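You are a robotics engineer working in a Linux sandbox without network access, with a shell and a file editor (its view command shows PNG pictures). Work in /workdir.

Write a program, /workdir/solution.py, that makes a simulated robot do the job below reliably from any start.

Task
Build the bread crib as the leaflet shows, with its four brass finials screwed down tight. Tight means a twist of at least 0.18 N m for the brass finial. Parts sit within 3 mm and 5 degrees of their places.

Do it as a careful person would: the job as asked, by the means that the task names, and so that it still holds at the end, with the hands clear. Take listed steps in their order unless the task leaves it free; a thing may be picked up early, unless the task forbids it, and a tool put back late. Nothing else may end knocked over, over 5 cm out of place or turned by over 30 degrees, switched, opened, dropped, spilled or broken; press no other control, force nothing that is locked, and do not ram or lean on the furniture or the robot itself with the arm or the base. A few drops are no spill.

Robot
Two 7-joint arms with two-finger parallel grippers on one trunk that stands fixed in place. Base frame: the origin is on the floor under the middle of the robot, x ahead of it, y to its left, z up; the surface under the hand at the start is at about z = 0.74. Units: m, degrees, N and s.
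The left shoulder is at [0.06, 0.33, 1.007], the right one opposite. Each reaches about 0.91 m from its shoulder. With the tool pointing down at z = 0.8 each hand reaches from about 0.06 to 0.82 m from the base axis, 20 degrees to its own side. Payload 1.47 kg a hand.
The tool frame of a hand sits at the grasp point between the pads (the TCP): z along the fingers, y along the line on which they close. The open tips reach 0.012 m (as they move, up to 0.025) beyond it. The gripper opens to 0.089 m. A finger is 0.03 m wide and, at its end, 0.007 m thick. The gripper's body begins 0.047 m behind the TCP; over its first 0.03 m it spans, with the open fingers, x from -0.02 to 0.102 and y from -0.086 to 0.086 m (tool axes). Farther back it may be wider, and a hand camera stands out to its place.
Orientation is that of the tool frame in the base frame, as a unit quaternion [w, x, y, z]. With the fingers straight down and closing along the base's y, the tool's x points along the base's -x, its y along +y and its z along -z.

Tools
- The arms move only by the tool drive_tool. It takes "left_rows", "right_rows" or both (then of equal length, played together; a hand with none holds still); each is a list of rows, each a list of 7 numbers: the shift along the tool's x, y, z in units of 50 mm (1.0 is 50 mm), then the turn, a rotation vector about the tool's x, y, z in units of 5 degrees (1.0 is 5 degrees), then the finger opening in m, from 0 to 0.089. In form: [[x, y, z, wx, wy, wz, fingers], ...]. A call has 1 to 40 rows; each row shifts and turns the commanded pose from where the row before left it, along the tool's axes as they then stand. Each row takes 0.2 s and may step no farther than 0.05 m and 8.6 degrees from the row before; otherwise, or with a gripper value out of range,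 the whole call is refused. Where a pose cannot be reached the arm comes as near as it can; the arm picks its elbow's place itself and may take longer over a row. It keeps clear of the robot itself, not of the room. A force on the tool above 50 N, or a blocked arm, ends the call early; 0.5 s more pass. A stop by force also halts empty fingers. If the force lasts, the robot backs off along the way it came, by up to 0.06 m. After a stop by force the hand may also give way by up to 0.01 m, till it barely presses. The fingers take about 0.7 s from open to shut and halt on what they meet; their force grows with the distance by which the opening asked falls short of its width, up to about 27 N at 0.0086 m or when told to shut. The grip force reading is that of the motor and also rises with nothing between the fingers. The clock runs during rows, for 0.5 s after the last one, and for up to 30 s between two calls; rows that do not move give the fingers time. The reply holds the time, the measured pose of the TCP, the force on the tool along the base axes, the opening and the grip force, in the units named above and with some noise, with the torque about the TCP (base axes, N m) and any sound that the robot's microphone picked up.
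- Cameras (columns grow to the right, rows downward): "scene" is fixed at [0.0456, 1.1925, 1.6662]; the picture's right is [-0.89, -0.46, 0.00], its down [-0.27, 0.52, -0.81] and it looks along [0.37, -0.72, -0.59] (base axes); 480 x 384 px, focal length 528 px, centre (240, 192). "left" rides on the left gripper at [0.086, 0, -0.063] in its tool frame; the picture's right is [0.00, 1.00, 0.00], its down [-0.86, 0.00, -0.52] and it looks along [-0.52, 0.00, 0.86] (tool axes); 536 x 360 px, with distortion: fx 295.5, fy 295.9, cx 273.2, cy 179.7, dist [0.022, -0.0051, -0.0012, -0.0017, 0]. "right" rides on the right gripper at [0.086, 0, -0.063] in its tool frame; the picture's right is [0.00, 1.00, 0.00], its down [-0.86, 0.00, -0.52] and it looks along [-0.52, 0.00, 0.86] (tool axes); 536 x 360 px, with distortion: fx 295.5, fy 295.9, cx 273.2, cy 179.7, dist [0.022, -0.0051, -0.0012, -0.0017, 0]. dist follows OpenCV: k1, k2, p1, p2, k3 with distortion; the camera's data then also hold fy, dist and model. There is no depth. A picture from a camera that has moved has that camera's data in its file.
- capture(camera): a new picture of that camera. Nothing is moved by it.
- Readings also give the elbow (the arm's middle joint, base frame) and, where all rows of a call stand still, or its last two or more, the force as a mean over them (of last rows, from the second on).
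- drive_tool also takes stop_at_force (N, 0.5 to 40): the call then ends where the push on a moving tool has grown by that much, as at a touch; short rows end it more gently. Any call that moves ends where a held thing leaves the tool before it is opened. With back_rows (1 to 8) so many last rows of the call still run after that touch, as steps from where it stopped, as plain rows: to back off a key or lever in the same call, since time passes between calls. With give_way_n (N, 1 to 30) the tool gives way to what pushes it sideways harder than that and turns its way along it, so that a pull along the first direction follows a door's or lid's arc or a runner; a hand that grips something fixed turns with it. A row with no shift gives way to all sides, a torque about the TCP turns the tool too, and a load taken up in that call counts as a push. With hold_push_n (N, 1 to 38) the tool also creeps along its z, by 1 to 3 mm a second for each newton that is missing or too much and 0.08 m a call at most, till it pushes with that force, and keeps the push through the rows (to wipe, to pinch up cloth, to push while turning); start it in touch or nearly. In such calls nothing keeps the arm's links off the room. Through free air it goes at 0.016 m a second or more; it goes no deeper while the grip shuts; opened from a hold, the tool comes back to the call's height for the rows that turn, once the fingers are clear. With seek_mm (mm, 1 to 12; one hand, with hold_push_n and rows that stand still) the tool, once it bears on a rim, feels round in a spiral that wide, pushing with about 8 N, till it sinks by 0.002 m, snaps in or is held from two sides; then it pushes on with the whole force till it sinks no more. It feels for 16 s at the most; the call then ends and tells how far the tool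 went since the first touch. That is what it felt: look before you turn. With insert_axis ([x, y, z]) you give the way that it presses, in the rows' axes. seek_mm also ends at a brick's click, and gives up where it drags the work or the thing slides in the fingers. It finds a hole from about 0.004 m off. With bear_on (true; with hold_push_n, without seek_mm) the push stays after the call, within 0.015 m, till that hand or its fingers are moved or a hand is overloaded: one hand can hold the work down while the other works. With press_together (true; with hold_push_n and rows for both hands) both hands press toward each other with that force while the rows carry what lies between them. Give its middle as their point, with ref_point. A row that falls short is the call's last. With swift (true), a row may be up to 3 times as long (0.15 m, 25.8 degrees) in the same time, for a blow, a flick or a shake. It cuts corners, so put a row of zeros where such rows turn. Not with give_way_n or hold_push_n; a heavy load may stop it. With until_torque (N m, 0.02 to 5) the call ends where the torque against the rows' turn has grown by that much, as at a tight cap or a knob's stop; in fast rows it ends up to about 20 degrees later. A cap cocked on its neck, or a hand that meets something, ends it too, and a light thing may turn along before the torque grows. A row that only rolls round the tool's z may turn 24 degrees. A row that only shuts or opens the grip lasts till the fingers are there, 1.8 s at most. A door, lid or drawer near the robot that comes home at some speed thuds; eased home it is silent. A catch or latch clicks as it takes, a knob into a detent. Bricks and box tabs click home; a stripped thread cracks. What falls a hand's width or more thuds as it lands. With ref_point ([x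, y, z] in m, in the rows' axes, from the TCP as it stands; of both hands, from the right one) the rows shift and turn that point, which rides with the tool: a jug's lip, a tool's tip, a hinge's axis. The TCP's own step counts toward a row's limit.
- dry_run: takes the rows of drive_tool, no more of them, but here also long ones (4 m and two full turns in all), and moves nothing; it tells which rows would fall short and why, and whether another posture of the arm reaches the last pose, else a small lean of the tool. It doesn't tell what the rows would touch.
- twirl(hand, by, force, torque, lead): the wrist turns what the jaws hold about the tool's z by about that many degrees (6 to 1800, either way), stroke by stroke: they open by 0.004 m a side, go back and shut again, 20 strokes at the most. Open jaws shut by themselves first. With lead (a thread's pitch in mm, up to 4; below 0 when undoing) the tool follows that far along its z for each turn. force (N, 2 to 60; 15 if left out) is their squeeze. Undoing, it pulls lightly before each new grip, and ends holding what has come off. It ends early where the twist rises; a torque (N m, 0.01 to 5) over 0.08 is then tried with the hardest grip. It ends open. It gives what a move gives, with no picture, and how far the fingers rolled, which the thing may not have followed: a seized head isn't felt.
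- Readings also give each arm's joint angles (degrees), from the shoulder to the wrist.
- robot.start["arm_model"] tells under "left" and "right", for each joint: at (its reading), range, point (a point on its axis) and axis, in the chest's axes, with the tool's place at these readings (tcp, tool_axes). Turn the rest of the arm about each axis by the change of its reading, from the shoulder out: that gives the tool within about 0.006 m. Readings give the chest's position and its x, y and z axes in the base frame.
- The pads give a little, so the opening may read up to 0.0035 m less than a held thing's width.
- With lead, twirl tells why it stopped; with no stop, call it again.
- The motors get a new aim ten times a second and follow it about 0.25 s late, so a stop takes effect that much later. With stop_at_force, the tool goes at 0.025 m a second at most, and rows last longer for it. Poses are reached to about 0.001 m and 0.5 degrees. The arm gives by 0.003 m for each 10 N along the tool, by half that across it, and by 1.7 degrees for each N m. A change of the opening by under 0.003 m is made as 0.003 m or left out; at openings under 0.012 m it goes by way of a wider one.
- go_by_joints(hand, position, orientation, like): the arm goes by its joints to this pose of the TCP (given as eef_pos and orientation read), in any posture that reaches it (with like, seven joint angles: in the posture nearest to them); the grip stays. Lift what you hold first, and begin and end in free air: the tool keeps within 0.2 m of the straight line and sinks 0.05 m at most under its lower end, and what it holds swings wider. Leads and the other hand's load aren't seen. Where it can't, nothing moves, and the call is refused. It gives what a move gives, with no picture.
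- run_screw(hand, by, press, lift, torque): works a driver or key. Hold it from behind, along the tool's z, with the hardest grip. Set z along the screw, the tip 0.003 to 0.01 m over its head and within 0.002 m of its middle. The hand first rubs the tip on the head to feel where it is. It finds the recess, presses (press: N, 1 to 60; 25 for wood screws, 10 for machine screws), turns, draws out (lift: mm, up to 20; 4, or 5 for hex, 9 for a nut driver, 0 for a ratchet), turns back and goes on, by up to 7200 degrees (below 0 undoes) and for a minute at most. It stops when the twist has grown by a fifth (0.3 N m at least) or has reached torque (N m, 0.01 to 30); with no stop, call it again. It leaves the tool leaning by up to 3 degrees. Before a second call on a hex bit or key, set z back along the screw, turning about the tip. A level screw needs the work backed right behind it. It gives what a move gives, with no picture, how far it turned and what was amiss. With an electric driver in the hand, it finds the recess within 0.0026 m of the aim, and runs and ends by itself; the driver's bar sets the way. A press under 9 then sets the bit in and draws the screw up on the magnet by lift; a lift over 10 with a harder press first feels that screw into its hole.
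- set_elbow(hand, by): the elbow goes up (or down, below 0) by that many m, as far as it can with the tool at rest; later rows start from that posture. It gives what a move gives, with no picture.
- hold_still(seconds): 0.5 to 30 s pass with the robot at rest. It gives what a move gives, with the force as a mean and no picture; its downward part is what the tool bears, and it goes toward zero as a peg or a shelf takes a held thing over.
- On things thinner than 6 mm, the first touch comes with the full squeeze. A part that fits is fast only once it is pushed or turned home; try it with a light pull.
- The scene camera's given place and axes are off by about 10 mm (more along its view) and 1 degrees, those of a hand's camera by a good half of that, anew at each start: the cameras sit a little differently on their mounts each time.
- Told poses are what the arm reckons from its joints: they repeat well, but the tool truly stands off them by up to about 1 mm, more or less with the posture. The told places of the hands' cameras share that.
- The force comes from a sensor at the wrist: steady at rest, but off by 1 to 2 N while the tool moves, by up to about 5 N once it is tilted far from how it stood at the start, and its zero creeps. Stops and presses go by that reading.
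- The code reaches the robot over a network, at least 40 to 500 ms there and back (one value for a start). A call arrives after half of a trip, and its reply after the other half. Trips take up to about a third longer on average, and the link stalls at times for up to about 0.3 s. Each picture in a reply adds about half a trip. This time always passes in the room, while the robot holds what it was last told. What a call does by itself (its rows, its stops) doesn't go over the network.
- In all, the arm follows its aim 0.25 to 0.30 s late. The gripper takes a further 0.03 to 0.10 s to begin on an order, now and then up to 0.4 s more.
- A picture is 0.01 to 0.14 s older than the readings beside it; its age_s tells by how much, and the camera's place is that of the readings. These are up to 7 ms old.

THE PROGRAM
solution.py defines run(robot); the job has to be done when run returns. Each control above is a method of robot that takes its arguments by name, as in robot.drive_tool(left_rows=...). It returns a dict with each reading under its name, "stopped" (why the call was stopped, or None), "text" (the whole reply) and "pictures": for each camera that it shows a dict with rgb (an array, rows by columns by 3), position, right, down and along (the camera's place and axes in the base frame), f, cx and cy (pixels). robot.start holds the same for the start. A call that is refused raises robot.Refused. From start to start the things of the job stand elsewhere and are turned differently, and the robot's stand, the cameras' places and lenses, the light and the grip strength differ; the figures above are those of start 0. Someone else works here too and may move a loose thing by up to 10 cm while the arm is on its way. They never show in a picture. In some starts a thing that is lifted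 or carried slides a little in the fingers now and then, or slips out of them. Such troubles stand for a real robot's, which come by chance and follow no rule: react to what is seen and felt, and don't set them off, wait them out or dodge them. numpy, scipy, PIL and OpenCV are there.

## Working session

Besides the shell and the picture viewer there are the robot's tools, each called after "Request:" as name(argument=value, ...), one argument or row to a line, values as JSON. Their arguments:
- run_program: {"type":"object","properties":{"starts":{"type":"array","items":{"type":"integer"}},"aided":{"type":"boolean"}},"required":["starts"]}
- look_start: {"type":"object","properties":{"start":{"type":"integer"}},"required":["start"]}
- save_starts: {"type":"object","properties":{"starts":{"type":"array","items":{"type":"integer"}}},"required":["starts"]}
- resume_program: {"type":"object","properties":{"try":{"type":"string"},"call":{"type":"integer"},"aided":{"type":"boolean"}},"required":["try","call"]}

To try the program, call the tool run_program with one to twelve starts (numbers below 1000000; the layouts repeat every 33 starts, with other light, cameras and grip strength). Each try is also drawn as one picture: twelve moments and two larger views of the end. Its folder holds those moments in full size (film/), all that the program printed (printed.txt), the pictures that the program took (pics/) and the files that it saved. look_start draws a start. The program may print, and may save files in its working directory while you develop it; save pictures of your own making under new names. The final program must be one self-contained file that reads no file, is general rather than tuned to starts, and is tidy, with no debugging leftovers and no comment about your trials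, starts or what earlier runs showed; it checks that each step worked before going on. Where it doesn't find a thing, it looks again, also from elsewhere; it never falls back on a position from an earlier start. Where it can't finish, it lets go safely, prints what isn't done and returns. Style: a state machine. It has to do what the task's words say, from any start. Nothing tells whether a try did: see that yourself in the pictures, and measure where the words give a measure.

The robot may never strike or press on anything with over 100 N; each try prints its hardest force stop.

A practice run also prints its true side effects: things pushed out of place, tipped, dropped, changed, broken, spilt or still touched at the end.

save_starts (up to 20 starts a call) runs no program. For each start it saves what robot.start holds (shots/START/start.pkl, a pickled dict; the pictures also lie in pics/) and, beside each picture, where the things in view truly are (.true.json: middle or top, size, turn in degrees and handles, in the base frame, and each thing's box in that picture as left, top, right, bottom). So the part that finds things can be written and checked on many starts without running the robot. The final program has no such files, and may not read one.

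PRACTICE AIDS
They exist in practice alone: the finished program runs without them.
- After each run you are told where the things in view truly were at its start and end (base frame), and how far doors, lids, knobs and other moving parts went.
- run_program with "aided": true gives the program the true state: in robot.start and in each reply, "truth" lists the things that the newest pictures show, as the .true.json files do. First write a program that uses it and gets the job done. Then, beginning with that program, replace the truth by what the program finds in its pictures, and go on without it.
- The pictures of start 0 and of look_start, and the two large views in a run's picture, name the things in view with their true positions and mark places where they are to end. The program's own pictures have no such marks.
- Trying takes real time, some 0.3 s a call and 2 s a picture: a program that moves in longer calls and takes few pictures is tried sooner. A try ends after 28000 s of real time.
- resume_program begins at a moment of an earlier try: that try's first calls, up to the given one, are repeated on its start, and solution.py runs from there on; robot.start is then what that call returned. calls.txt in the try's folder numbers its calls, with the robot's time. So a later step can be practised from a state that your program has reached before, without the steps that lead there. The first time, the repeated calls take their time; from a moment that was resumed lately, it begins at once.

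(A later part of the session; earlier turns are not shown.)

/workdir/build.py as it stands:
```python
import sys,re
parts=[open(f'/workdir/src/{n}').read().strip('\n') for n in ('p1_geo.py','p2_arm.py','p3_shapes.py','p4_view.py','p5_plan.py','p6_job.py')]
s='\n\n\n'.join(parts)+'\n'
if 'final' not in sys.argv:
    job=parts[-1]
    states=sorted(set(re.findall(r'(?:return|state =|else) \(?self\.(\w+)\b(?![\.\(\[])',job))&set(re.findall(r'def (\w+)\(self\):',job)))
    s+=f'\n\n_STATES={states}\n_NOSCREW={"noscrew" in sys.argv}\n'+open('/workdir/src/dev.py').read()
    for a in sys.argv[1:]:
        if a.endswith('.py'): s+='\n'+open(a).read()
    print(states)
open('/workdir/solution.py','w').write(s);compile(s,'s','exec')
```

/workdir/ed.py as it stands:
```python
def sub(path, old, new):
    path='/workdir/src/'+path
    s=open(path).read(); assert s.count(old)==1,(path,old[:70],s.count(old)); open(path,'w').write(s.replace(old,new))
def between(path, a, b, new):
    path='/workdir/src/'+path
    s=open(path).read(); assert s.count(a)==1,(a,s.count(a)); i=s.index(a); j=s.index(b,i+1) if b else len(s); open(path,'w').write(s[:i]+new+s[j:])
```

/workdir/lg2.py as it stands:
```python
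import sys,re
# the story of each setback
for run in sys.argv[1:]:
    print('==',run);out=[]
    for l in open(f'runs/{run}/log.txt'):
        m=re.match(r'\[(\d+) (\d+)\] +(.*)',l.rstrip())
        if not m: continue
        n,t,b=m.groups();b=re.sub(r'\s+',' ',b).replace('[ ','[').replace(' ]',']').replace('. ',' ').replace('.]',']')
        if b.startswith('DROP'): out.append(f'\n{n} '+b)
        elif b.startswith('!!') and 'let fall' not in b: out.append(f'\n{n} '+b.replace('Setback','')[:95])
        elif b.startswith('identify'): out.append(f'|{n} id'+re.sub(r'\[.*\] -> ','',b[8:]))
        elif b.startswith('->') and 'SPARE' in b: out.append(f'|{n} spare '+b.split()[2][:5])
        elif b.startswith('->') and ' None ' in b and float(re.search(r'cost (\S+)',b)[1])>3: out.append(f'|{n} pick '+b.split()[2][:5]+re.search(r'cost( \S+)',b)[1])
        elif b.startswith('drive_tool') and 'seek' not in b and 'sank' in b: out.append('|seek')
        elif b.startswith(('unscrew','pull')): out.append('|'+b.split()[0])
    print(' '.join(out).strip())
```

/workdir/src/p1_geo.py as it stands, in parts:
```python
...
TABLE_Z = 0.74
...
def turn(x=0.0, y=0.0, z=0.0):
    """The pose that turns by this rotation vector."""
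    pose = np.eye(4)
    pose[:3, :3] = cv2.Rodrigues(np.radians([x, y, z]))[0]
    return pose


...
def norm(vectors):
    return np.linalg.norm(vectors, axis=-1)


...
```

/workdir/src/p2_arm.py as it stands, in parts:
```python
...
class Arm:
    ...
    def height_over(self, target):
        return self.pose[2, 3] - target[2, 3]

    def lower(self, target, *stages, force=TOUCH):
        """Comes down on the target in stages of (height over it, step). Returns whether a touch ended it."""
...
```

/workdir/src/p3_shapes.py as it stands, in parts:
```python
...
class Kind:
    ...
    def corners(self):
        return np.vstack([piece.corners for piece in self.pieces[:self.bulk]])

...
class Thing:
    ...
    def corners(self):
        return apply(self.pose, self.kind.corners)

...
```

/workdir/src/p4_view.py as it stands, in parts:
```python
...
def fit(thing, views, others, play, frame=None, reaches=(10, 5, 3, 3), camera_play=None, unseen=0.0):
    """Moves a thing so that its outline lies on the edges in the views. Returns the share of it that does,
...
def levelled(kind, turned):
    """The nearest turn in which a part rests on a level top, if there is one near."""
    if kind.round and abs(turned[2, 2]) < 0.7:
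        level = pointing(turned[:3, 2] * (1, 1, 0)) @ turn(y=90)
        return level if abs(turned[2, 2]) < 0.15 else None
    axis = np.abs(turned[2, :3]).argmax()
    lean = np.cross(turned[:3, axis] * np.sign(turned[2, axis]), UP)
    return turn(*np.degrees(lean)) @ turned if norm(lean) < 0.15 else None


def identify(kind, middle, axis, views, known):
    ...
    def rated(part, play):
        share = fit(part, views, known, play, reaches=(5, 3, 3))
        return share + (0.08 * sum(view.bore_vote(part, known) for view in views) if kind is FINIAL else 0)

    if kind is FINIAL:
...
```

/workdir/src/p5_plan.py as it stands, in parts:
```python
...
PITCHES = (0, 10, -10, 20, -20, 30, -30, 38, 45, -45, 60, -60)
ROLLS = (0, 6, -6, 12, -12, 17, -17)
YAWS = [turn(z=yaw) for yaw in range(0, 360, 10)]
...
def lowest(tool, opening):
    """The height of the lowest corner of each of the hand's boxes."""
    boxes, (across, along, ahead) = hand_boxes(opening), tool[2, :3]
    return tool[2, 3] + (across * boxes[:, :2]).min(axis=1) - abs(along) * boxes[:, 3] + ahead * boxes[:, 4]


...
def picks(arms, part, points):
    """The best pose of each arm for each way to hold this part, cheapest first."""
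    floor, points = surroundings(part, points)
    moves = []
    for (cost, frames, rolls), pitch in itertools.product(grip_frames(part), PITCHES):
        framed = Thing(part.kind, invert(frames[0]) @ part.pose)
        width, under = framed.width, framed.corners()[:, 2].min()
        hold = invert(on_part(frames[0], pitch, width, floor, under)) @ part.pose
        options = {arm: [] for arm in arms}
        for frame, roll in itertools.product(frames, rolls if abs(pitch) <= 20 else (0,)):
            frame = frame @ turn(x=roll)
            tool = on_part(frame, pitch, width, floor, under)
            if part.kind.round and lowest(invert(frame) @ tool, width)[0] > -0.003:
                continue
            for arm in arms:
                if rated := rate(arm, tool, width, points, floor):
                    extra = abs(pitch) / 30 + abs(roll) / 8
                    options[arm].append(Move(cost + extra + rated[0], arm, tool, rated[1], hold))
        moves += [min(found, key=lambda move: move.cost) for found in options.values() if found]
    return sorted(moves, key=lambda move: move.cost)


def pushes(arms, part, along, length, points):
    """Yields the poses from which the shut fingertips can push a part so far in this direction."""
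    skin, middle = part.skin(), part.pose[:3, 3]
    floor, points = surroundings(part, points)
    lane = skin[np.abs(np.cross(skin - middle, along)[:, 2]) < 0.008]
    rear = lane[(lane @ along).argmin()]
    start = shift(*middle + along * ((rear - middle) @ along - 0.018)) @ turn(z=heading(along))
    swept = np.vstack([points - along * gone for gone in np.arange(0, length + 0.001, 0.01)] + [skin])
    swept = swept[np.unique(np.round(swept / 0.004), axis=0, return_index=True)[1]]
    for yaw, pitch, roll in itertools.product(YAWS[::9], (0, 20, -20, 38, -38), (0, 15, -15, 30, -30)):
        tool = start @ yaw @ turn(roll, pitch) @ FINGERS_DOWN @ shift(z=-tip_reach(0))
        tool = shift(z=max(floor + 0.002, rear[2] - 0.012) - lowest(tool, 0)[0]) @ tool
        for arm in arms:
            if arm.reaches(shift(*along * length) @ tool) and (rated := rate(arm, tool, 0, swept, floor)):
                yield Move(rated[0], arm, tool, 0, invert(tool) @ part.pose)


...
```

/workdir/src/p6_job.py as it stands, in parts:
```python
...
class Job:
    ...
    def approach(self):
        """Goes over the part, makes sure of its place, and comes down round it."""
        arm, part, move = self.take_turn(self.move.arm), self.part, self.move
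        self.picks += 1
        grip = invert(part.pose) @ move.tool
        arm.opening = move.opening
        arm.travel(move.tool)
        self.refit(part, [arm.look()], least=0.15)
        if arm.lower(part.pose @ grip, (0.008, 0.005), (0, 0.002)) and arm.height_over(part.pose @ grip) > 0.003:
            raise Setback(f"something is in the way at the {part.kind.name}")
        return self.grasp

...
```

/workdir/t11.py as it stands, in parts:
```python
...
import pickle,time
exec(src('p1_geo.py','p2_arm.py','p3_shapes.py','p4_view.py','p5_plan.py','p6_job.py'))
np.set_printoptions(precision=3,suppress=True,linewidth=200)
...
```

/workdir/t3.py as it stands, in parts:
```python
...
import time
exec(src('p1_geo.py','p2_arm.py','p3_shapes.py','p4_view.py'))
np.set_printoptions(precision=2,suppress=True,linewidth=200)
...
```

```bash
cd /workdir && cat > e.py <<'E'
from ed import *
sub('p5_plan.py','ROLLS = (0, 6, -6, 12, -12, 17, -17)','ROLLS = (0, 6, -6, 12, -12, 17, -17, 22, -22)       # beyond 20 the upper finger only just catches a rail')
sub('p5_plan.py','extra = abs(pitch) / 30 + abs(roll) / 8','extra = abs(pitch) / 30 + abs(roll) / (8 if abs(roll) < 20 else 2)')
sub('p5_plan.py','(0, 20, -20, 38, -38), (0, 15','(0, 20, -20, 38, -38, 52, -52), (0, 15')
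sub('p6_job.py','''        if arm.lower(part.pose @ grip, (0.008, 0.005), (0, 0.002)) and arm.height_over(part.pose @ grip) > 0.003:
''','''        tool = part.pose @ grip
        grazes = lowest(tool, move.opening)[0] < TABLE_Z + 0.001        # then the lower finger feels for the table
        if arm.lower(tool, (0.008, 0.005), (-0.004 * grazes, 0.002)) and arm.height_over(tool) > 0.003:
''')
sub('p4_view.py','''        share = fit(part, views, known, play, reaches=(5, 3, 3))
''','''        share = fit(part, views, known, play, reaches=(5, 3, 3))
        share -= 40 * max(TABLE_Z - 0.002 - part.corners()[:, 2].min(), 0)
''')
sub('p4_view.py','return turn(*np.degrees(lean)) @ turned if norm(lean) < 0.15 else None','return turn(*np.degrees(np.arcsin(lean))) @ turned if norm(lean) < 0.25 else None')
E
python e.py; (timeout 500 python t15.py 14 21 9 > a.txt &  timeout 500 python t15.py 14b 14c 17 > b.txt; wait); cat a.txt b.txt
```

```text
14 sh:l9.6+3.6/26/20>T0 [array([0.48, 0.  ])] hold 45.50067122230994 [11s] sh:r0.5+0.4/0/0 [] hold 0.0 [1s] 
21 sh:r8.4+9.0/26/20>T0 [array([ 0.58, -0.1 ])] hold -21.06866308187638 [21s] sh:l3.5+2.8/30/30 [] hold -5.516987699044851 [14s] 
9 lo:l14.8+0.3/22/0 [] hold 0.0 [14s] 
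14b >shove120/3.3/41[8s] [array([0.834, 0.118])] hold None [9s] sh:l7.0+1.9/26/20 [] hold -3.363345058557232 [14s] 
14c >shove120/4.7/41[14s] [array([ 0.829, -0.041])] hold None [14s] sh:l9.8+3.6/26/20>T0 [array([0.48, 0.  ])] hold 45.50067122231 [12s] sh:r0.5+0.4/0/0 [] hold 0.0 [1s] 
17 lo:l6.0+1.1/20/10 [] hold -1.4182961722121536 [14s] 
```

```bash
cd /workdir && python build.py
```

```text
['align', 'approach', 'begin', 'carry', 'choose', 'finish', 'grasp', 'insert', 'inspect', 'press', 'pull', 'recover', 'regrip', 'release', 'screw', 'shove', 'survey', 'tighten', 'unscrew']
```

Request:
run_program(
  starts=[80,87,56,57,58,59,60,61,62,63,64,65],
)

```text
start 80: the program ran to its end; ended at 1667 s after 603 calls; force stops 0; side effects: none; picture: runs/030_start80/film.png
truly, at the start (base frame, m): crib base middle [0.554, 0.205, 0.807], turned 161.0 degrees; ash spindle middle [0.614, 0.499, 0.804], turned -90.0 degrees; ash spindle middle [0.614, 0.453, 0.804], turned -90.0 degrees; ash spindle middle [0.614, 0.407, 0.804], turned -90.0 degrees; ash spindle middle [0.614, 0.361, 0.804], turned -90.0 degrees; ash spindle middle [0.666, 0.499, 0.804], turned -90.0 degrees; ash spindle middle [0.666, 0.453, 0.804], turned -90.0 degrees; ash spindle middle [0.666, 0.407, 0.804], turned -90.0 degrees; ash spindle middle [0.666, 0.361, 0.804], turned -90.0 degrees; turned post middle [0.454, -0.127, 0.782], turned -128.0 degrees; turned post middle [0.517, -0.122, 0.782], turned 121.0 degrees; turned post middle [0.657, -0.026, 0.782], turned -13.0 degrees; turned post middle [0.586, -0.16, 0.782], turned -87.0 degrees; long rail middle [0.756, 0.309, 0.748], turned -88.0 degrees; short rail middle [0.753, 0.085, 0.748], turned -91.0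 degrees; long rail middle [0.815, 0.292, 0.748], turned -89.0 degrees
truly, at the end (base frame, m): crib base middle [0.552, 0.206, 0.807], turned 161.0 degrees; ash spindle middle [0.618, 0.239, 0.804], turned -138.0 degrees; ash spindle middle [0.569, 0.255, 0.804], turned -140.0 degrees; ash spindle middle [0.519, 0.272, 0.804], turned -19.0 degrees; ash spindle middle [0.486, 0.174, 0.804], turned 39.0 degrees; ash spindle middle [0.585, 0.14, 0.804], turned 158.0 degrees; ash spindle middle [0.535, 0.157, 0.804], turned 161.0 degrees; ash spindle middle [0.651, 0.173, 0.804], turned -108.0 degrees; ash spindle middle [0.454, 0.239, 0.804], turned -80.0 degrees; turned post middle [0.47, 0.289, 0.806], turned 44.0 degrees; turned post middle [0.634, 0.124, 0.806], turned 94.0 degrees; turned post middle [0.437, 0.19, 0.806], turned 4.0 degrees; long rail middle [0.569, 0.256, 0.856], turned -19.0 degrees; short rail middle [0.651, 0.173, 0.856], turned 71.0 degrees; long rail middle [0.536, 0.157, 0.856], turned -19.0 degrees; short rail middle [0.454, 0.24, 0.856], turned -109.0 degrees
press: the long rail does not lie in its seat
The crib is built and its finials are tight.
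real 3301 cpu 121 sim 1667.1

start 87: the program ran to its end; ended at 1670 s after 599 calls; force stops 0; side effects: none; picture: runs/030_start87/film.png
truly, at the start (base frame, m): crib base middle [0.653, 0.082, 0.807], turned -91.0 degrees; ash spindle middle [0.614, 0.399, 0.804], turned -90.0 degrees; ash spindle middle [0.614, 0.353, 0.804], turned -90.0 degrees; ash spindle middle [0.614, 0.307, 0.804], turned -90.0 degrees; ash spindle middle [0.614, 0.261, 0.804], turned -90.0 degrees; ash spindle middle [0.666, 0.399, 0.804], turned -90.0 degrees; ash spindle middle [0.666, 0.353, 0.804], turned -90.0 degrees; ash spindle middle [0.666, 0.307, 0.804], turned -90.0 degrees; ash spindle middle [0.666, 0.261, 0.804], turned -90.0 degrees; turned post middle [0.523, -0.19, 0.782], turned -2.0 degrees; turned post middle [0.504, 0.009, 0.782], turned -147.0 degrees; turned post middle [0.527, -0.106, 0.782], turned -34.0 degrees; turned post middle [0.645, -0.091, 0.782], turned 137.0 degrees; long rail middle [0.765, 0.191, 0.748], turned -87.0 degrees; short rail middle [0.82, -0.027, 0.748], turned 88.0 degrees; long rail middle [0.819, 0.195, 0.748], turned -87.0 degrees
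truly, at the end (base frame, m): crib base middle [0.648, 0.08, 0.807], turned -98.0 degrees; ash spindle middle [0.692, 0.021, 0.804], turned 142.0 degrees; ash spindle middle [0.633, -0.023, 0.804], turned 170.0 degrees; ash spindle middle [0.589, 0.036, 0.804], turned 162.0 degrees; ash spindle middle [0.603, 0.139, 0.804], turned -7.0 degrees; ash spindle middle [0.699, 0.073, 0.804], turned -160.0 degrees; ash spindle middle [0.706, 0.125, 0.804], turned -98.0 degrees; ash spindle middle [0.662, 0.183, 0.804], turned -68.0 degrees; ash spindle middle [0.596, 0.087, 0.804], turned 141.0 degrees; turned post middle [0.713, 0.176, 0.806], turned 89.0 degrees; turned post middle [0.61, 0.19, 0.806], turned -65.0 degrees; turned post middle [0.582, -0.016, 0.806], turned -142.0 degrees; turned post middle [0.685, -0.03, 0.806], turned 95.0 degrees; long rail middle [0.597, 0.087, 0.856], turned -98.0 degrees; short rail middle [0.662, 0.183, 0.856], turned -8.0 degrees; long rail middle [0.7, 0.073, 0.856], turned -98.0 degrees
grasp: the fingers did not close on the long rail
The crib is built and its finials are tight.
real 3147 cpu 159 sim 1669.7

start 56: the program ran to its end; ended at 1623 s after 555 calls; force stops 0; side effects: none; picture: runs/030_start56/film.png
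truly, at the start (base frame, m): crib base middle [0.482, 0.149, 0.807], turned 152.0 degrees; ash spindle middle [0.564, 0.449, 0.804], turned -90.0 degrees; ash spindle middle [0.564, 0.403, 0.804], turned -90.0 degrees; ash spindle middle [0.564, 0.357, 0.804], turned -90.0 degrees; ash spindle middle [0.564, 0.311, 0.804], turned -90.0 degrees; ash spindle middle [0.616, 0.449, 0.804], turned -90.0 degrees; ash spindle middle [0.616, 0.403, 0.804], turned -90.0 degrees; ash spindle middle [0.616, 0.357, 0.804], turned -90.0 degrees; ash spindle middle [0.616, 0.311, 0.804], turned -90.0 degrees; turned post middle [0.444, -0.131, 0.782], turned 113.0 degrees; turned post middle [0.774, 0.002, 0.782], turned 14.0 degrees; turned post middle [0.557, -0.381, 0.782], turned -25.0 degrees; turned post middle [0.589, -0.056, 0.782], turned -97.0 degrees; long rail middle [0.697, 0.355, 0.748], turned 75.0 degrees; short rail middle [0.719, 0.057, 0.748], turned -86.0 degrees; long rail middle [0.782, 0.231, 0.748], turned -89.0 degrees
truly, at the end (base frame, m): crib base middle [0.479, 0.149, 0.807], turned 149.0 degrees; ash spindle middle [0.55, 0.167, 0.804], turned -143.0 degrees; ash spindle middle [0.506, 0.194, 0.804], turned -154.0 degrees; ash spindle middle [0.569, 0.096, 0.804], turned -122.0 degrees; ash spindle middle [0.408, 0.131, 0.804], turned 89.0 degrees; ash spindle middle [0.498, 0.078, 0.804], turned 148.0 degrees; ash spindle middle [0.453, 0.104, 0.804], turned 149.0 degrees; ash spindle middle [0.461, 0.22, 0.804], turned -32.0 degrees; ash spindle middle [0.39, 0.202, 0.804], turned -1.0 degrees; turned post middle [0.543, 0.052, 0.806], turned 100.0 degrees; turned post middle [0.364, 0.157, 0.806], turned 123.0 degrees; long rail middle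 [0.506, 0.193, 0.856], turned -31.0 degrees; short rail middle [0.39, 0.202, 0.856], turned 59.0 degrees; long rail middle [0.453, 0.104, 0.856], turned -31.0 degrees; short rail middle [0.569, 0.096, 0.856], turned -121.0 degrees; brass finial middle [0.595, 0.141, 0.878], turned -136.0 degrees
carry: stopped in row 5 (left hand): the held thing left the tool; the commanded pose is now the measured one
The crib is built and its finials are tight.
real 2951 cpu 104 sim 1622.7

start 57: the program ran to its end; ended at 1472 s after 547 calls; force stops 0; side effects: none; picture: runs/030_start57/film.png
truly, at the start (base frame, m): crib base middle [0.587, -0.056, 0.807], turned 1.0 degrees; ash spindle middle [0.614, 0.399, 0.804], turned -90.0 degrees; ash spindle middle [0.614, 0.353, 0.804], turned -90.0 degrees; ash spindle middle [0.614, 0.307, 0.804], turned -90.0 degrees; ash spindle middle [0.614, 0.261, 0.804], turned -90.0 degrees; ash spindle middle [0.666, 0.399, 0.804], turned -90.0 degrees; ash spindle middle [0.666, 0.353, 0.804], turned -90.0 degrees; ash spindle middle [0.666, 0.307, 0.804], turned -90.0 degrees; ash spindle middle [0.666, 0.261, 0.804], turned -90.0 degrees; turned post middle [0.464, -0.359, 0.782], turned -4.0 degrees; turned post middle [0.835, -0.308, 0.782], turned -63.0 degrees; turned post middle [0.649, -0.439, 0.782], turned -124.0 degrees; turned post middle [0.644, -0.303, 0.782], turned 24.0 degrees; long rail middle [0.765, 0.187, 0.748], turned -85.0 degrees; short rail middle [0.665, -0.203, 0.748], turned 171.0 degrees; long rail middle [0.841, 0.234, 0.748], turned -89.0 degrees
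truly, at the end (base frame, m): crib base middle [0.569, -0.068, 0.807], turned 0.0 degrees; ash spindle middle [0.621, -0.016, 0.804], turned -132.0 degrees; ash spindle middle [0.57, -0.016, 0.804], turned -121.0 degrees; ash spindle middle [0.621, -0.12, 0.804], turned -111.0 degrees; ash spindle middle [0.465, -0.068, 0.804], turned 149.0 degrees; ash spindle middle [0.569, -0.12, 0.804], turned 130.0 degrees; ash spindle middle [0.517, -0.12, 0.804], turned 59.0 degrees; ash spindle middle [0.674, -0.068, 0.804], turned -161.0 degrees; ash spindle middle [0.518, -0.016, 0.804], turned 100.0 degrees; turned post middle [0.674, -0.119, 0.806], turned -45.0 degrees; turned post middle [0.674, -0.016, 0.806], turned -69.0 degrees; turned post middle [0.466, -0.12, 0.806], turned 5.0 degrees; turned post middle [0.465, -0.016, 0.806], turned 156.0 degrees; long rail middle [0.57, -0.016, 0.856], turned 0.0 degrees; short rail middle [0.674, -0.068, 0.856], turned -90.0 degrees; long rail middle [0.57, -0.12, 0.856], turned 0.0 degrees
The crib is built and its finials are tight.
real 2868 cpu 105 sim 1472.0

start 58: the program ran to its end; ended at 1478 s after 511 calls; force stops 0; side effects: none; picture: runs/030_start58/film.png
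truly, at the start (base frame, m): crib base middle [0.647, 0.007, 0.807], turned -85.0 degrees; ash spindle middle [0.614, 0.349, 0.804], turned -90.0 degrees; ash spindle middle [0.614, 0.303, 0.804], turned -90.0 degrees; ash spindle middle [0.614, 0.257, 0.804], turned -90.0 degrees; ash spindle middle [0.614, 0.211, 0.804], turned -90.0 degrees; ash spindle middle [0.666, 0.349, 0.804], turned -90.0 degrees; ash spindle middle [0.666, 0.303, 0.804], turned -90.0 degrees; ash spindle middle [0.666, 0.257, 0.804], turned -90.0 degrees; ash spindle middle [0.666, 0.211, 0.804], turned -90.0 degrees; turned post middle [0.507, -0.09, 0.782], turned -8.0 degrees; turned post middle [0.782, -0.505, 0.782], turned -139.0 degrees; turned post middle [0.602, -0.397, 0.782], turned -141.0 degrees; turned post middle [0.691, -0.159, 0.782], turned -111.0 degrees; long rail middle [0.76, 0.145, 0.748], turned -91.0 degrees; short rail middle [0.735, -0.318, 0.748], turned 107.0 degrees; long rail middle [0.81, 0.276, 0.748], turned 91.0 degrees
truly, at the end (base frame, m): crib base middle [0.647, 0.007, 0.807], turned -87.0 degrees; ash spindle middle [0.696, 0.062, 0.804], turned -88.0 degrees; ash spindle middle [0.595, 0.005, 0.804], turned 152.0 degrees; ash spindle middle [0.699, 0.01, 0.804], turned -87.0 degrees; ash spindle middle [0.702, -0.042, 0.804], turned -145.0 degrees; ash spindle middle [0.598, -0.047, 0.804], turned 102.0 degrees; ash spindle middle [0.593, 0.057, 0.804], turned 3.0 degrees; ash spindle middle [0.652, -0.097, 0.804], turned -107.0 degrees; ash spindle middle [0.642, 0.111, 0.804], turned -57.0 degrees; turned post middle [0.694, 0.113, 0.806], turned 65.0 degrees; turned post middle [0.59, 0.109, 0.806], turned -58.0 degrees; turned post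 middle [0.6, -0.099, 0.806], turned 172.0 degrees; turned post middle [0.705, -0.094, 0.806], turned -157.0 degrees; long rail middle [0.699, 0.009, 0.856], turned -87.0 degrees; short rail middle [0.652, -0.097, 0.856], turned -178.0 degrees; long rail middle [0.595, 0.005, 0.856], turned 92.0 degrees
The crib is built and its finials are tight.
real 2702 cpu 90 sim 1477.4

start 59: the program ran to its end; ended at 2122 s after 737 calls; force stops 0; side effects: none; picture: runs/030_start59/film.png
truly, at the start (base frame, m): crib base middle [0.595, 0.0, 0.807], turned -90.0 degrees; ash spindle middle [0.564, 0.349, 0.804], turned -90.0 degrees; ash spindle middle [0.564, 0.303, 0.804], turned -90.0 degrees; ash spindle middle [0.564, 0.257, 0.804], turned -90.0 degrees; ash spindle middle [0.564, 0.211, 0.804], turned -90.0 degrees; ash spindle middle [0.616, 0.349, 0.804], turned -90.0 degrees; ash spindle middle [0.616, 0.303, 0.804], turned -90.0 degrees; ash spindle middle [0.616, 0.257, 0.804], turned -90.0 degrees; ash spindle middle [0.616, 0.211, 0.804], turned -90.0 degrees; turned post middle [0.458, 0.092, 0.782], turned -50.0 degrees; turned post middle [0.589, -0.29, 0.782], turned -18.0 degrees; turned post middle [0.843, -0.191, 0.782], turned 85.0 degrees; turned post middle [0.437, -0.104, 0.782], turned -136.0 degrees; long rail middle [0.71, 0.16, 0.748], turned -95.0 degrees; short rail middle [0.516, -0.211, 0.748], turned 175.0 degrees; long rail middle [0.775, 0.17, 0.748], turned -91.0 degrees
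truly, at the end (base frame, m): crib base middle [0.592, -0.008, 0.807], turned -93.0 degrees; ash spindle middle [0.644, -0.011, 0.804], turned -163.0 degrees; ash spindle middle [0.647, 0.041, 0.804], turned -33.0 degrees; ash spindle middle [0.599, 0.096, 0.804], turned -64.0 degrees; ash spindle middle [0.537, -0.057, 0.804], turned 167.0 degrees; ash spindle middle [0.641, -0.063, 0.804], turned 147.0 degrees; ash spindle middle [0.54, -0.005, 0.804], turned 147.0 degrees; ash spindle middle [0.544, 0.047, 0.804], turned -2.0 degrees; ash spindle middle [0.586, -0.112, 0.804], turned -116.0 degrees; turned post middle [0.65, 0.092, 0.806], turned 28.0 degrees; turned post middle [0.547, 0.098, 0.806], turned 107.0 degrees; turned post middle [0.534, -0.109, 0.806], turned -9.0 degrees; turned post middle [0.638, -0.115, 0.806], turned 150.0 degrees; long rail middle [0.644, -0.011, 0.856], turned -94.0 degrees; short rail middle [0.586, -0.111, 0.856], turned 177.0 degrees; long rail middle [0.54, -0.005, 0.856], turned -94.0 degrees
approach: something is in the way at the short rail
approach: something is in the way at the short rail
approach: something is in the way at the short rail
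approach: something is in the way at the short rail
carry: stopped in row 7 (right hand): the held thing left the tool; the commanded pose is now the measured one
The crib is built and its finials are tight.
real 3506 cpu 219 sim 2122.0

start 60: the program ran to its end; ended at 1498 s after 556 calls; force stops 0; side effects: none; picture: runs/030_start60/film.png
truly, at the start (base frame, m): crib base middle [0.482, 0.051, 0.807], turned -34.0 degrees; ash spindle middle [0.564, 0.399, 0.804], turned -90.0 degrees; ash spindle middle [0.564, 0.353, 0.804], turned -90.0 degrees; ash spindle middle [0.564, 0.307, 0.804], turned -90.0 degrees; ash spindle middle [0.564, 0.261, 0.804], turned -90.0 degrees; ash spindle middle [0.616, 0.399, 0.804], turned -90.0 degrees; ash spindle middle [0.616, 0.353, 0.804], turned -90.0 degrees; ash spindle middle [0.616, 0.307, 0.804], turned -90.0 degrees; ash spindle middle [0.616, 0.261, 0.804], turned -90.0 degrees; turned post middle [0.377, -0.371, 0.782], turned 77.0 degrees; turned post middle [0.605, -0.304, 0.782], turned -61.0 degrees; turned post middle [0.394, -0.223, 0.782], turned 3.0 degrees; turned post middle [0.685, -0.157, 0.782], turned -73.0 degrees; long rail middle [0.527, 0.498, 0.748], turned 179.0 degrees; short rail middle [0.687, 0.035, 0.748], turned -111.0 degrees; long rail middle [0.715, 0.284, 0.748], turned 85.0 degrees
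truly, at the end (base frame, m): crib base middle [0.479, 0.053, 0.807], turned -37.0 degrees; ash spindle middle [0.552, 0.063, 0.804], turned -157.0 degrees; ash spindle middle [0.51, 0.095, 0.804], turned -159.0 degrees; ash spindle middle [0.562, -0.009, 0.804], turned 173.0 degrees; ash spindle middle [0.406, 0.043, 0.804], turned 81.0 degrees; ash spindle middle [0.489, -0.019, 0.804], turned 143.0 degrees; ash spindle middle [0.448, 0.012, 0.804], turned 142.0 degrees; ash spindle middle [0.468, 0.126, 0.804], turned 24.0 degrees; ash spindle middle [0.395, 0.115, 0.804], turned -8.0 degrees; turned post middle [0.593, 0.032, 0.806], turned 91.0 degrees; turned post middle [0.427, 0.157, 0.806], turned 31.0 degrees; turned post middle [0.531, -0.05, 0.806], turned -14.0 degrees; turned post middle [0.365, 0.074, 0.806], turned -10.0 degrees; long rail middle [0.51, 0.094, 0.856], turned 143.0 degrees; short rail middle [0.562, -0.009, 0.856], turned 53.0 degrees; long rail middle [0.448, 0.011, 0.856], turned -37.0 degrees
grasp: the fingers did not close on the finial
The crib is built and its finials are tight.
real 2887 cpu 106 sim 1498.0

start 61: the program ran to its end; ended at 1319 s after 514 calls; force stops 0; side effects: none; picture: runs/030_start61/film.png
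truly, at the start (base frame, m): crib base middle [0.562, 0.04, 0.807], turned 161.0 degrees; ash spindle middle [0.614, 0.349, 0.804], turned -90.0 degrees; ash spindle middle [0.614, 0.303, 0.804], turned -90.0 degrees; ash spindle middle [0.614, 0.257, 0.804], turned -90.0 degrees; ash spindle middle [0.614, 0.211, 0.804], turned -90.0 degrees; ash spindle middle [0.666, 0.349, 0.804], turned -90.0 degrees; ash spindle middle [0.666, 0.303, 0.804], turned -90.0 degrees; ash spindle middle [0.666, 0.257, 0.804], turned -90.0 degrees; ash spindle middle [0.666, 0.211, 0.804], turned -90.0 degrees; turned post middle [0.814, -0.028, 0.782], turned -10.0 degrees; turned post middle [0.614, -0.304, 0.782], turned -21.0 degrees; turned post middle [0.479, -0.106, 0.782], turned 68.0 degrees; turned post middle [0.545, -0.497, 0.782], turned 10.0 degrees; long rail middle [0.756, 0.222, 0.748], turned 88.0 degrees; short rail middle [0.795, -0.14, 0.748], turned -114.0 degrees; long rail middle [0.818, 0.159, 0.748], turned -92.0 degrees
truly, at the end (base frame, m): crib base middle [0.559, 0.042, 0.807], turned 159.0 degrees; ash spindle middle [0.589, -0.025, 0.804], turned 156.0 degrees; ash spindle middle [0.656, 0.005, 0.804], turned -171.0 degrees; ash spindle middle [0.492, 0.013, 0.804], turned 100.0 degrees; ash spindle middle [0.54, -0.006, 0.804], turned -134.0 degrees; ash spindle middle [0.626, 0.072, 0.804], turned -145.0 degrees; ash spindle middle [0.462, 0.08, 0.804], turned 127.0 degrees; ash spindle middle [0.529, 0.11, 0.804], turned -81.0 degrees; ash spindle middle [0.578, 0.091, 0.804], turned -80.0 degrees; turned post middle [0.444, 0.032, 0.806], turned 111.0 degrees; turned post middle [0.482, 0.129, 0.806], turned 86.0 degrees; turned post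 middle [0.675, 0.053, 0.806], turned 145.0 degrees; turned post middle [0.637, -0.044, 0.806], turned -22.0 degrees; long rail middle [0.578, 0.091, 0.856], turned 158.0 degrees; short rail middle [0.463, 0.081, 0.856], turned -111.0 degrees; long rail middle [0.54, -0.006, 0.856], turned -22.0 degrees
The crib is built and its finials are tight.
real 2545 cpu 84 sim 1318.9

start 62: the program ran to its end; ended at 1354 s after 504 calls; force stops 0; side effects: none; picture: runs/030_start62/film.png
truly, at the start (base frame, m): crib base middle [0.425, 0.115, 0.807], turned 176.0 degrees; ash spindle middle [0.564, 0.449, 0.804], turned -90.0 degrees; ash spindle middle [0.564, 0.403, 0.804], turned -90.0 degrees; ash spindle middle [0.564, 0.357, 0.804], turned -90.0 degrees; ash spindle middle [0.564, 0.311, 0.804], turned -90.0 degrees; ash spindle middle [0.616, 0.449, 0.804], turned -90.0 degrees; ash spindle middle [0.616, 0.403, 0.804], turned -90.0 degrees; ash spindle middle [0.616, 0.357, 0.804], turned -90.0 degrees; ash spindle middle [0.616, 0.311, 0.804], turned -90.0 degrees; turned post middle [0.64, -0.031, 0.782], turned -114.0 degrees; turned post middle [0.453, -0.207, 0.782], turned 13.0 degrees; turned post middle [0.642, 0.074, 0.782], turned -100.0 degrees; turned post middle [0.613, -0.402, 0.782], turned 120.0 degrees; long rail middle [0.686, 0.288, 0.748], turned -85.0 degrees; short rail middle [0.619, -0.188, 0.748], turned -100.0 degrees; long rail middle [0.749, 0.189, 0.748], turned -87.0 degrees
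truly, at the end (base frame, m): crib base middle [0.422, 0.115, 0.807], turned 175.0 degrees; ash spindle middle [0.47, 0.059, 0.804], turned 172.0 degrees; ash spindle middle [0.526, 0.106, 0.804], turned 144.0 degrees; ash spindle middle [0.427, 0.167, 0.804], turned -125.0 degrees; ash spindle middle [0.319, 0.124, 0.804], turned 146.0 degrees; ash spindle middle [0.479, 0.162, 0.804], turned -125.0 degrees; ash spindle middle [0.418, 0.063, 0.804], turned 174.0 degrees; ash spindle middle [0.366, 0.067, 0.804], turned 53.0 degrees; ash spindle middle [0.375, 0.171, 0.804], turned -65.0 degrees; turned post middle [0.522, 0.054, 0.806], turned 170.0 degrees; turned post middle [0.531, 0.158, 0.806], turned -70.0 degrees; turned post middle [0.314, 0.072, 0.806], turned 157.0 degrees; turned post middle [0.324, 0.175, 0.806], turned -117.0 degrees; long rail middle [0.427, 0.166, 0.856], turned -5.0 degrees; short rail middle [0.319, 0.123, 0.856], turned -95.0 degrees; long rail middle [0.418, 0.063, 0.856], turned -5.0 degrees
The crib is built and its finials are tight.
real 2947 cpu 82 sim 1354.4

start 63: the program ran to its end; ended at 4689 s after 1572 calls; force stops 0; side effects: none; picture: runs/030_start63/film.png
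truly, at the start (base frame, m): crib base middle [0.46, 0.166, 0.807], turned 173.0 degrees; ash spindle middle [0.564, 0.449, 0.804], turned -90.0 degrees; ash spindle middle [0.564, 0.403, 0.804], turned -90.0 degrees; ash spindle middle [0.564, 0.357, 0.804], turned -90.0 degrees; ash spindle middle [0.564, 0.311, 0.804], turned -90.0 degrees; ash spindle middle [0.616, 0.449, 0.804], turned -90.0 degrees; ash spindle middle [0.616, 0.403, 0.804], turned -90.0 degrees; ash spindle middle [0.616, 0.357, 0.804], turned -90.0 degrees; ash spindle middle [0.616, 0.311, 0.804], turned -90.0 degrees; turned post middle [0.532, 0.043, 0.782], turned 75.0 degrees; turned post middle [0.626, -0.184, 0.782], turned 179.0 degrees; turned post middle [0.538, -0.126, 0.782], turned -147.0 degrees; turned post middle [0.756, -0.029, 0.782], turned -108.0 degrees; long rail middle [0.704, 0.302, 0.748], turned -85.0 degrees; short rail middle [0.423, -0.078, 0.748], turned 114.0 degrees; long rail middle [0.772, 0.233, 0.748], turned -86.0 degrees
truly, at the end (base frame, m): crib base middle [0.398, -0.217, 0.807], turned -139.0 degrees; ash spindle middle [0.404, -0.144, 0.804], turned -72.0 degrees; ash spindle middle [0.432, -0.256, 0.804], turned -139.0 degrees; ash spindle middle [0.477, -0.149, 0.804], turned -161.0 degrees; ash spindle middle [0.32, -0.287, 0.804], turned -162.0 degrees; ash spindle middle [0.472, -0.222, 0.804], turned -139.0 degrees; ash spindle middle [0.365, -0.177, 0.804], turned -71.0 degrees; ash spindle middle [0.393, -0.29, 0.804], turned 85.0 degrees; ash spindle middle [0.325, -0.211, 0.804], turned -27.0 degrees; turned post middle [0.444, -0.11, 0.806], turned -129.0 degrees; turned post middle [0.286, -0.245, 0.806], turned 2.0 degrees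; turned post middle [0.511, -0.188, 0.806], turned -118.0 degrees; turned post middle [0.354, -0.324, 0.806], turned -46.0 degrees; long rail middle [0.365, -0.178, 0.856], turned 41.0 degrees; short rail middle [0.478, -0.149, 0.856], turned 131.0 degrees; long rail middle [0.433, -0.256, 0.856], turned 41.0 degrees
carry: stopped in row 9 (right hand): the held thing left the tool; the commanded pose is now the measured one
carry: stopped in row 6 (right hand): the held thing left the tool; the commanded pose is now the measured one
screw: the finial is not on its rod
unscrew: the finial does not come off
release: the finial is not where it was
unscrew: the finial does not come off
carry: stopped in row 19 (left hand): the held thing left the tool; the commanded pose is now the measured one
carry: stopped in row 4 (right hand): the held thing left the tool; the commanded pose is now the measured one
survey: the base does not fit its pictures
survey: the base does not fit its pictures
survey: the base does not fit its pictures
survey: the base does not fit its pictures
survey: the base does not fit its pictures
survey: the base does not fit its pictures
survey: the base does not fit its pictures
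survey: the base does not fit its pictures
survey: the base does not fit its pictures
Not done: 1 x long rail not seen in its place, 2 x short rail not seen in its place, 4 x finial not seen in its place
real 6962 cpu 666 sim 4688.8

start 64: the program ran to its end; ended at 1513 s after 559 calls; force stops 0; side effects: none; picture: runs/030_start64/film.png
truly, at the start (base frame, m): crib base middle [0.593, 0.069, 0.807], turned -91.0 degrees; ash spindle middle [0.564, 0.399, 0.804], turned -90.0 degrees; ash spindle middle [0.564, 0.353, 0.804], turned -90.0 degrees; ash spindle middle [0.564, 0.307, 0.804], turned -90.0 degrees; ash spindle middle [0.564, 0.261, 0.804], turned -90.0 degrees; ash spindle middle [0.616, 0.399, 0.804], turned -90.0 degrees; ash spindle middle [0.616, 0.353, 0.804], turned -90.0 degrees; ash spindle middle [0.616, 0.307, 0.804], turned -90.0 degrees; ash spindle middle [0.616, 0.261, 0.804], turned -90.0 degrees; turned post middle [0.456, 0.024, 0.782], turned 167.0 degrees; turned post middle [0.605, -0.453, 0.782], turned 142.0 degrees; turned post middle [0.505, -0.131, 0.782], turned -98.0 degrees; turned post middle [0.647, -0.31, 0.782], turned -19.0 degrees; long rail middle [0.726, 0.155, 0.748], turned -91.0 degrees; short rail middle [0.612, -0.108, 0.748], turned 170.0 degrees; long rail middle [0.798, 0.338, 0.748], turned -88.0 degrees
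truly, at the end (base frame, m): crib base middle [0.592, 0.07, 0.807], turned -92.0 degrees; ash spindle middle [0.644, 0.068, 0.804], turned -161.0 degrees; ash spindle middle [0.646, 0.12, 0.804], turned -92.0 degrees; ash spindle middle [0.539, 0.02, 0.804], turned 159.0 degrees; ash spindle middle [0.596, 0.174, 0.804], turned -63.0 degrees; ash spindle middle [0.643, 0.016, 0.804], turned 150.0 degrees; ash spindle middle [0.589, -0.034, 0.804], turned 179.0 degrees; ash spindle middle [0.541, 0.072, 0.804], turned 150.0 degrees; ash spindle middle [0.542, 0.124, 0.804], turned -2.0 degrees; turned post middle [0.648, 0.172, 0.806], turned 10.0 degrees; turned post middle [0.641, -0.036, 0.806], turned -60.0 degrees; long rail middle [0.541, 0.072, 0.856], turned -92.0 degrees; short rail middle [0.597, 0.174, 0.856], turned 178.0 degrees; long rail middle [0.645, 0.069, 0.856], turned -92.0 degrees; short rail middle [0.589, -0.034, 0.856], turned -2.0 degrees; brass finial middle [0.537, -0.032, 0.878], turned -97.0 degrees
carry: stopped in row 4 (left hand): the held thing left the tool; the commanded pose is now the measured one
The crib is built and its finials are tight.
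real 3044 cpu 143 sim 1512.8

start 65: the program ran to its end; ended at 1597 s after 530 calls; force stops 0; side effects: none; picture: runs/030_start65/film.png
truly, at the start (base frame, m): crib base middle [0.544, 0.067, 0.807], turned -89.0 degrees; ash spindle middle [0.564, 0.399, 0.804], turned -90.0 degrees; ash spindle middle [0.564, 0.353, 0.804], turned -90.0 degrees; ash spindle middle [0.564, 0.307, 0.804], turned -90.0 degrees; ash spindle middle [0.564, 0.261, 0.804], turned -90.0 degrees; ash spindle middle [0.616, 0.399, 0.804], turned -90.0 degrees; ash spindle middle [0.616, 0.353, 0.804], turned -90.0 degrees; ash spindle middle [0.616, 0.307, 0.804], turned -90.0 degrees; ash spindle middle [0.616, 0.261, 0.804], turned -90.0 degrees; turned post middle [0.799, -0.228, 0.782], turned 122.0 degrees; turned post middle [0.515, -0.285, 0.782], turned 150.0 degrees; turned post middle [0.862, -0.197, 0.782], turned -166.0 degrees; turned post middle [0.735, -0.408, 0.782], turned 40.0 degrees; long rail middle [0.729, 0.229, 0.748], turned 115.0 degrees; short rail middle [0.695, -0.123, 0.748], turned -92.0 degrees; long rail middle [0.664, 0.498, 0.748], turned -166.0 degrees
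truly, at the end (base frame, m): crib base middle [0.532, 0.054, 0.807], turned -93.0 degrees; ash spindle middle [0.583, 0.05, 0.804], turned -163.0 degrees; ash spindle middle [0.587, 0.102, 0.804], turned -93.0 degrees; ash spindle middle [0.525, -0.05, 0.804], turned -121.0 degrees; ash spindle middle [0.483, 0.109, 0.804], turned -3.0 degrees; ash spindle middle [0.58, -0.001, 0.804], turned 144.0 degrees; ash spindle middle [0.477, 0.005, 0.804], turned 94.0 degrees; ash spindle middle [0.538, 0.158, 0.804], turned -66.0 degrees; ash spindle middle [0.48, 0.057, 0.804], turned 145.0 degrees; turned post middle [0.474, -0.047, 0.806], turned 70.0 degrees; turned post middle [0.577, -0.053, 0.806], turned 105.0 degrees; long rail middle [0.48, 0.057, 0.856], turned 86.0 degrees; short rail middle [0.525, -0.05, 0.856], turned 176.0 degrees; long rail middle [0.584, 0.051, 0.856], turned 86.0 degrees; short rail middle [0.538, 0.158, 0.856], turned 177.0 degrees; brass finial middle [0.59, 0.154, 0.878], turned -86.0 degrees
The crib is built and its finials are tight.
real 3043 cpu 114 sim 1596.3
```

```bash
cd /workdir && python lg2.py 030_start63 030_start59 030_start80 030_start87 030_start56 030_start60 030_start64 | cut -c1-900
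```

```text
== 030_start63
205 !! carry ('stopped in row 9 (right hand): the held thing left the tool; the commanded pose is n |243 id post 0.98 [733.7 58.8 752.7] lean 90 yaw 47 |243 pick post 7.2 
331 !! carry ('stopped in row 6 (right hand): the held thing left the tool; the commanded pose is n |370 id finial 0.85 [513.2 -318.1 752.4] lean 90 yaw -149 |seek |530 spare finia |537 pick finia 3.8 |544 spare finia 
565 !! screw ('the finial is not on its rod') |605 id finial 0.61 [509.9 158.7 776.4] lean 90 yaw 39 |unscrew 
614 !! unscrew ('the finial does not come off') |655 id finial 0.18 [137.6 -780.8 838.8] lean 90 yaw 97 |655 id finial 0.03 [233.6 -781 883.2] lean 90 yaw -37 |667 id finial 0.14 [155.2 -771.1 835.1] lean 90 yaw -5 |667 id finial 0.20 [138.1 -782.4 776.4] lean 90 yaw -7 |678 id finial 0.19 [156.1 -787.9 788.7] lean 0 yaw -32 |678 id finial 0.13 [153.4 -755.1 846.6] lean 90 yaw 128 |690 id finial 0.73 [359.5 233.6 886.4] lean 0 yaw 20 |696 spare finia 
703 !! release ('the finial is not where it was') |770 id finial 0.42 [787.3 -55.5 776.4] lean 90 yaw 73 |784 id finial 0.10 [166.7 -781.1 865.6] lean 90 yaw 130 |784 id finial 0.14 [281 -760.2 895.4] lean 90 yaw 90 |796 id finial 0.21 [172.5 -785.8 848.2] lean 90 yaw 93 |796 id finial 0.11 [143.8 -782.3 760.5] lean 90 yaw 3 |807 id finial 0.17 [164.7 -781.8 853.8] lean 90 yaw 96 |807 id finial 0.18 [194.6 -766.7 895.1] lean 90 yaw 83 |818 id finial 0.74 [610.2 -56 885] lean 0 yaw -63 |unscrew |828 spare finia |835 pick finia 3.5 |unscrew 
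844 !! unscrew ('the finial does not come off') |911 id finial 0.52 [776.4 -30.7 776.4] lean 90 yaw 81 |925 id finial 0.12 [197.4 -719.5 891.9] lean 0 yaw 9 |925 id finial 0.10 [160.1 -777.5 859] lean 90 yaw -13 |937 id finial 0.18 [154.3 -786.1 854.3] lean 90 yaw 91 |937 id finial 0.10 [228.4 -778 880.5] lean 90 yaw 88 |949 id finial 0.14 [147.2 -782.4 822.6] lean 90 yaw 34 |949 id finial 0.22 [175.2 -760.3 873.5] lean 90 yaw -174 |unscrew |968 spare finia |975 pick short 3.7 
982 !! carry ('stopped in row 19 (left hand): the held thing left the tool; the commanded pose is n |1048 id short rail 0.20 [513.5 -170.6 826.5] lean 75 yaw -136 |1048 id short rail 0.28 [552.9 -210.3 815.2] lean 116 yaw -179 |1059 id finial 0.45 [381.3 -241.9 776.4] lean 90 yaw 88 |1073 id finial 0.17 [137.1 -779.7 840.5] lean 90 yaw -6 |1073 id finial 0.16 [153.6 -762.4 893.3] lean 90 yaw 86 |1085 id finial 0.15 [157.7 -773.3 836.8] lean 90 yaw -5 |1085 id finial 0.19 [141.2 -783.4 781.2] lean 90 yaw -7 |1096 id finial 0.20 [159.4 -786.3 786.1] lean 0 yaw -46 |1096 id finial 0.14 [166.7 -755.2 841.2] lean 90 yaw -44 |1108 id finial 0.09 [197.1 -510.9 744.9] lean 90 yaw 46 |1108 id finial 0.28 [218.3 -466.5 780.9] lean 90 yaw -54 |1114 spare short 
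1127 !! carry ('stopped in row 4 (right hand): the held thing left the tool; the commanded pose is n 
1178 !! survey ('the base does not fit its pictures') 
1227 !! survey ('the base does not fit its pictures') 
1276 !! survey ('the base does not fit its pictures') 
1325 !! survey ('the base does not fit its pictures') 
1374 !! survey ('the base does not fit its pictures') 
1423 !! survey ('the base does not fit its pictures') 
1472 !! survey ('the base does not fit its pictures') 
1521 !! survey ('the base does not fit its pictures') 
1570 !! survey ('the base does not fit its pictures')
== 030_start59
271 !! approach ('something is in the way at the short rail') |311 id short rail 0.97 [738.5 -110.3 748.2] lean 0 yaw 88 
314 !! approach ('something is in the way at the short rail') |353 id short rail 0.99 [738.6 -110.4 748.2] lean 0 yaw 88 |353 pick short 3.7 
356 !! approach ('something is in the way at the short rail') |395 id short rail 0.95 [738.5 -110.3 748.2] lean 0 yaw 88 |395 pick short 3.8 
398 !! approach ('something is in the way at the short rail') |437 id short rail 0.97 [738.6 -110.2 748.2] lean 0 yaw 88 |437 pick short 3.2 |443 spare short 
621 !! carry ('stopped in row 7 (right hand): the held thing left the tool; the commanded pose is n |660 id finial 0.68 [521.7 -512.7 752.4] lean 90 yaw -15 |660 pick finia 3.6 |667 spare finia
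== 030_start80
238 !! press ('the long rail does not lie in its seat') |276 id long rail 0.97 [523.2 270.5 862.2] lean 4 yaw -18 |325 pick short 8.6 |332 spare short |465 spare finia |532 spare finia
== 030_start87
|pull |pull |231 pick long 4.0 |249 pick long 3.9 
253 !! grasp ('the fingers did not close on the long rail') |293 id long rail 0.98 [813.2 263.1 748] lean 0 yaw 93 |328 pick short 9.1 |335 spare short |465 spare finia |530 spare finia
== 030_start56
442 !! carry ('stopped in row 5 (left hand): the held thing left the tool; the commanded pose is no |479 id finial 0.72 [574.6 -224.7 752.4] lean 90 yaw 77 |479 pick finia 3.6 |485 spare finia
== 030_start60
|264 pick short 3.5 
391 !! grasp ('the fingers did not close on the finial') |430 id finial 0.90 [512.3 -147.5 754] lean 0 yaw -167 |486 spare finia
== 030_start64
|249 pick short 3.1 |267 pick short 5.4 |441 spare finia 
456 !! carry ('stopped in row 4 (left hand): the held thing left the tool; the commanded pose is no |496 id finial 0.72 [480.4 -140.5 754] lean 0 yaw 68
```

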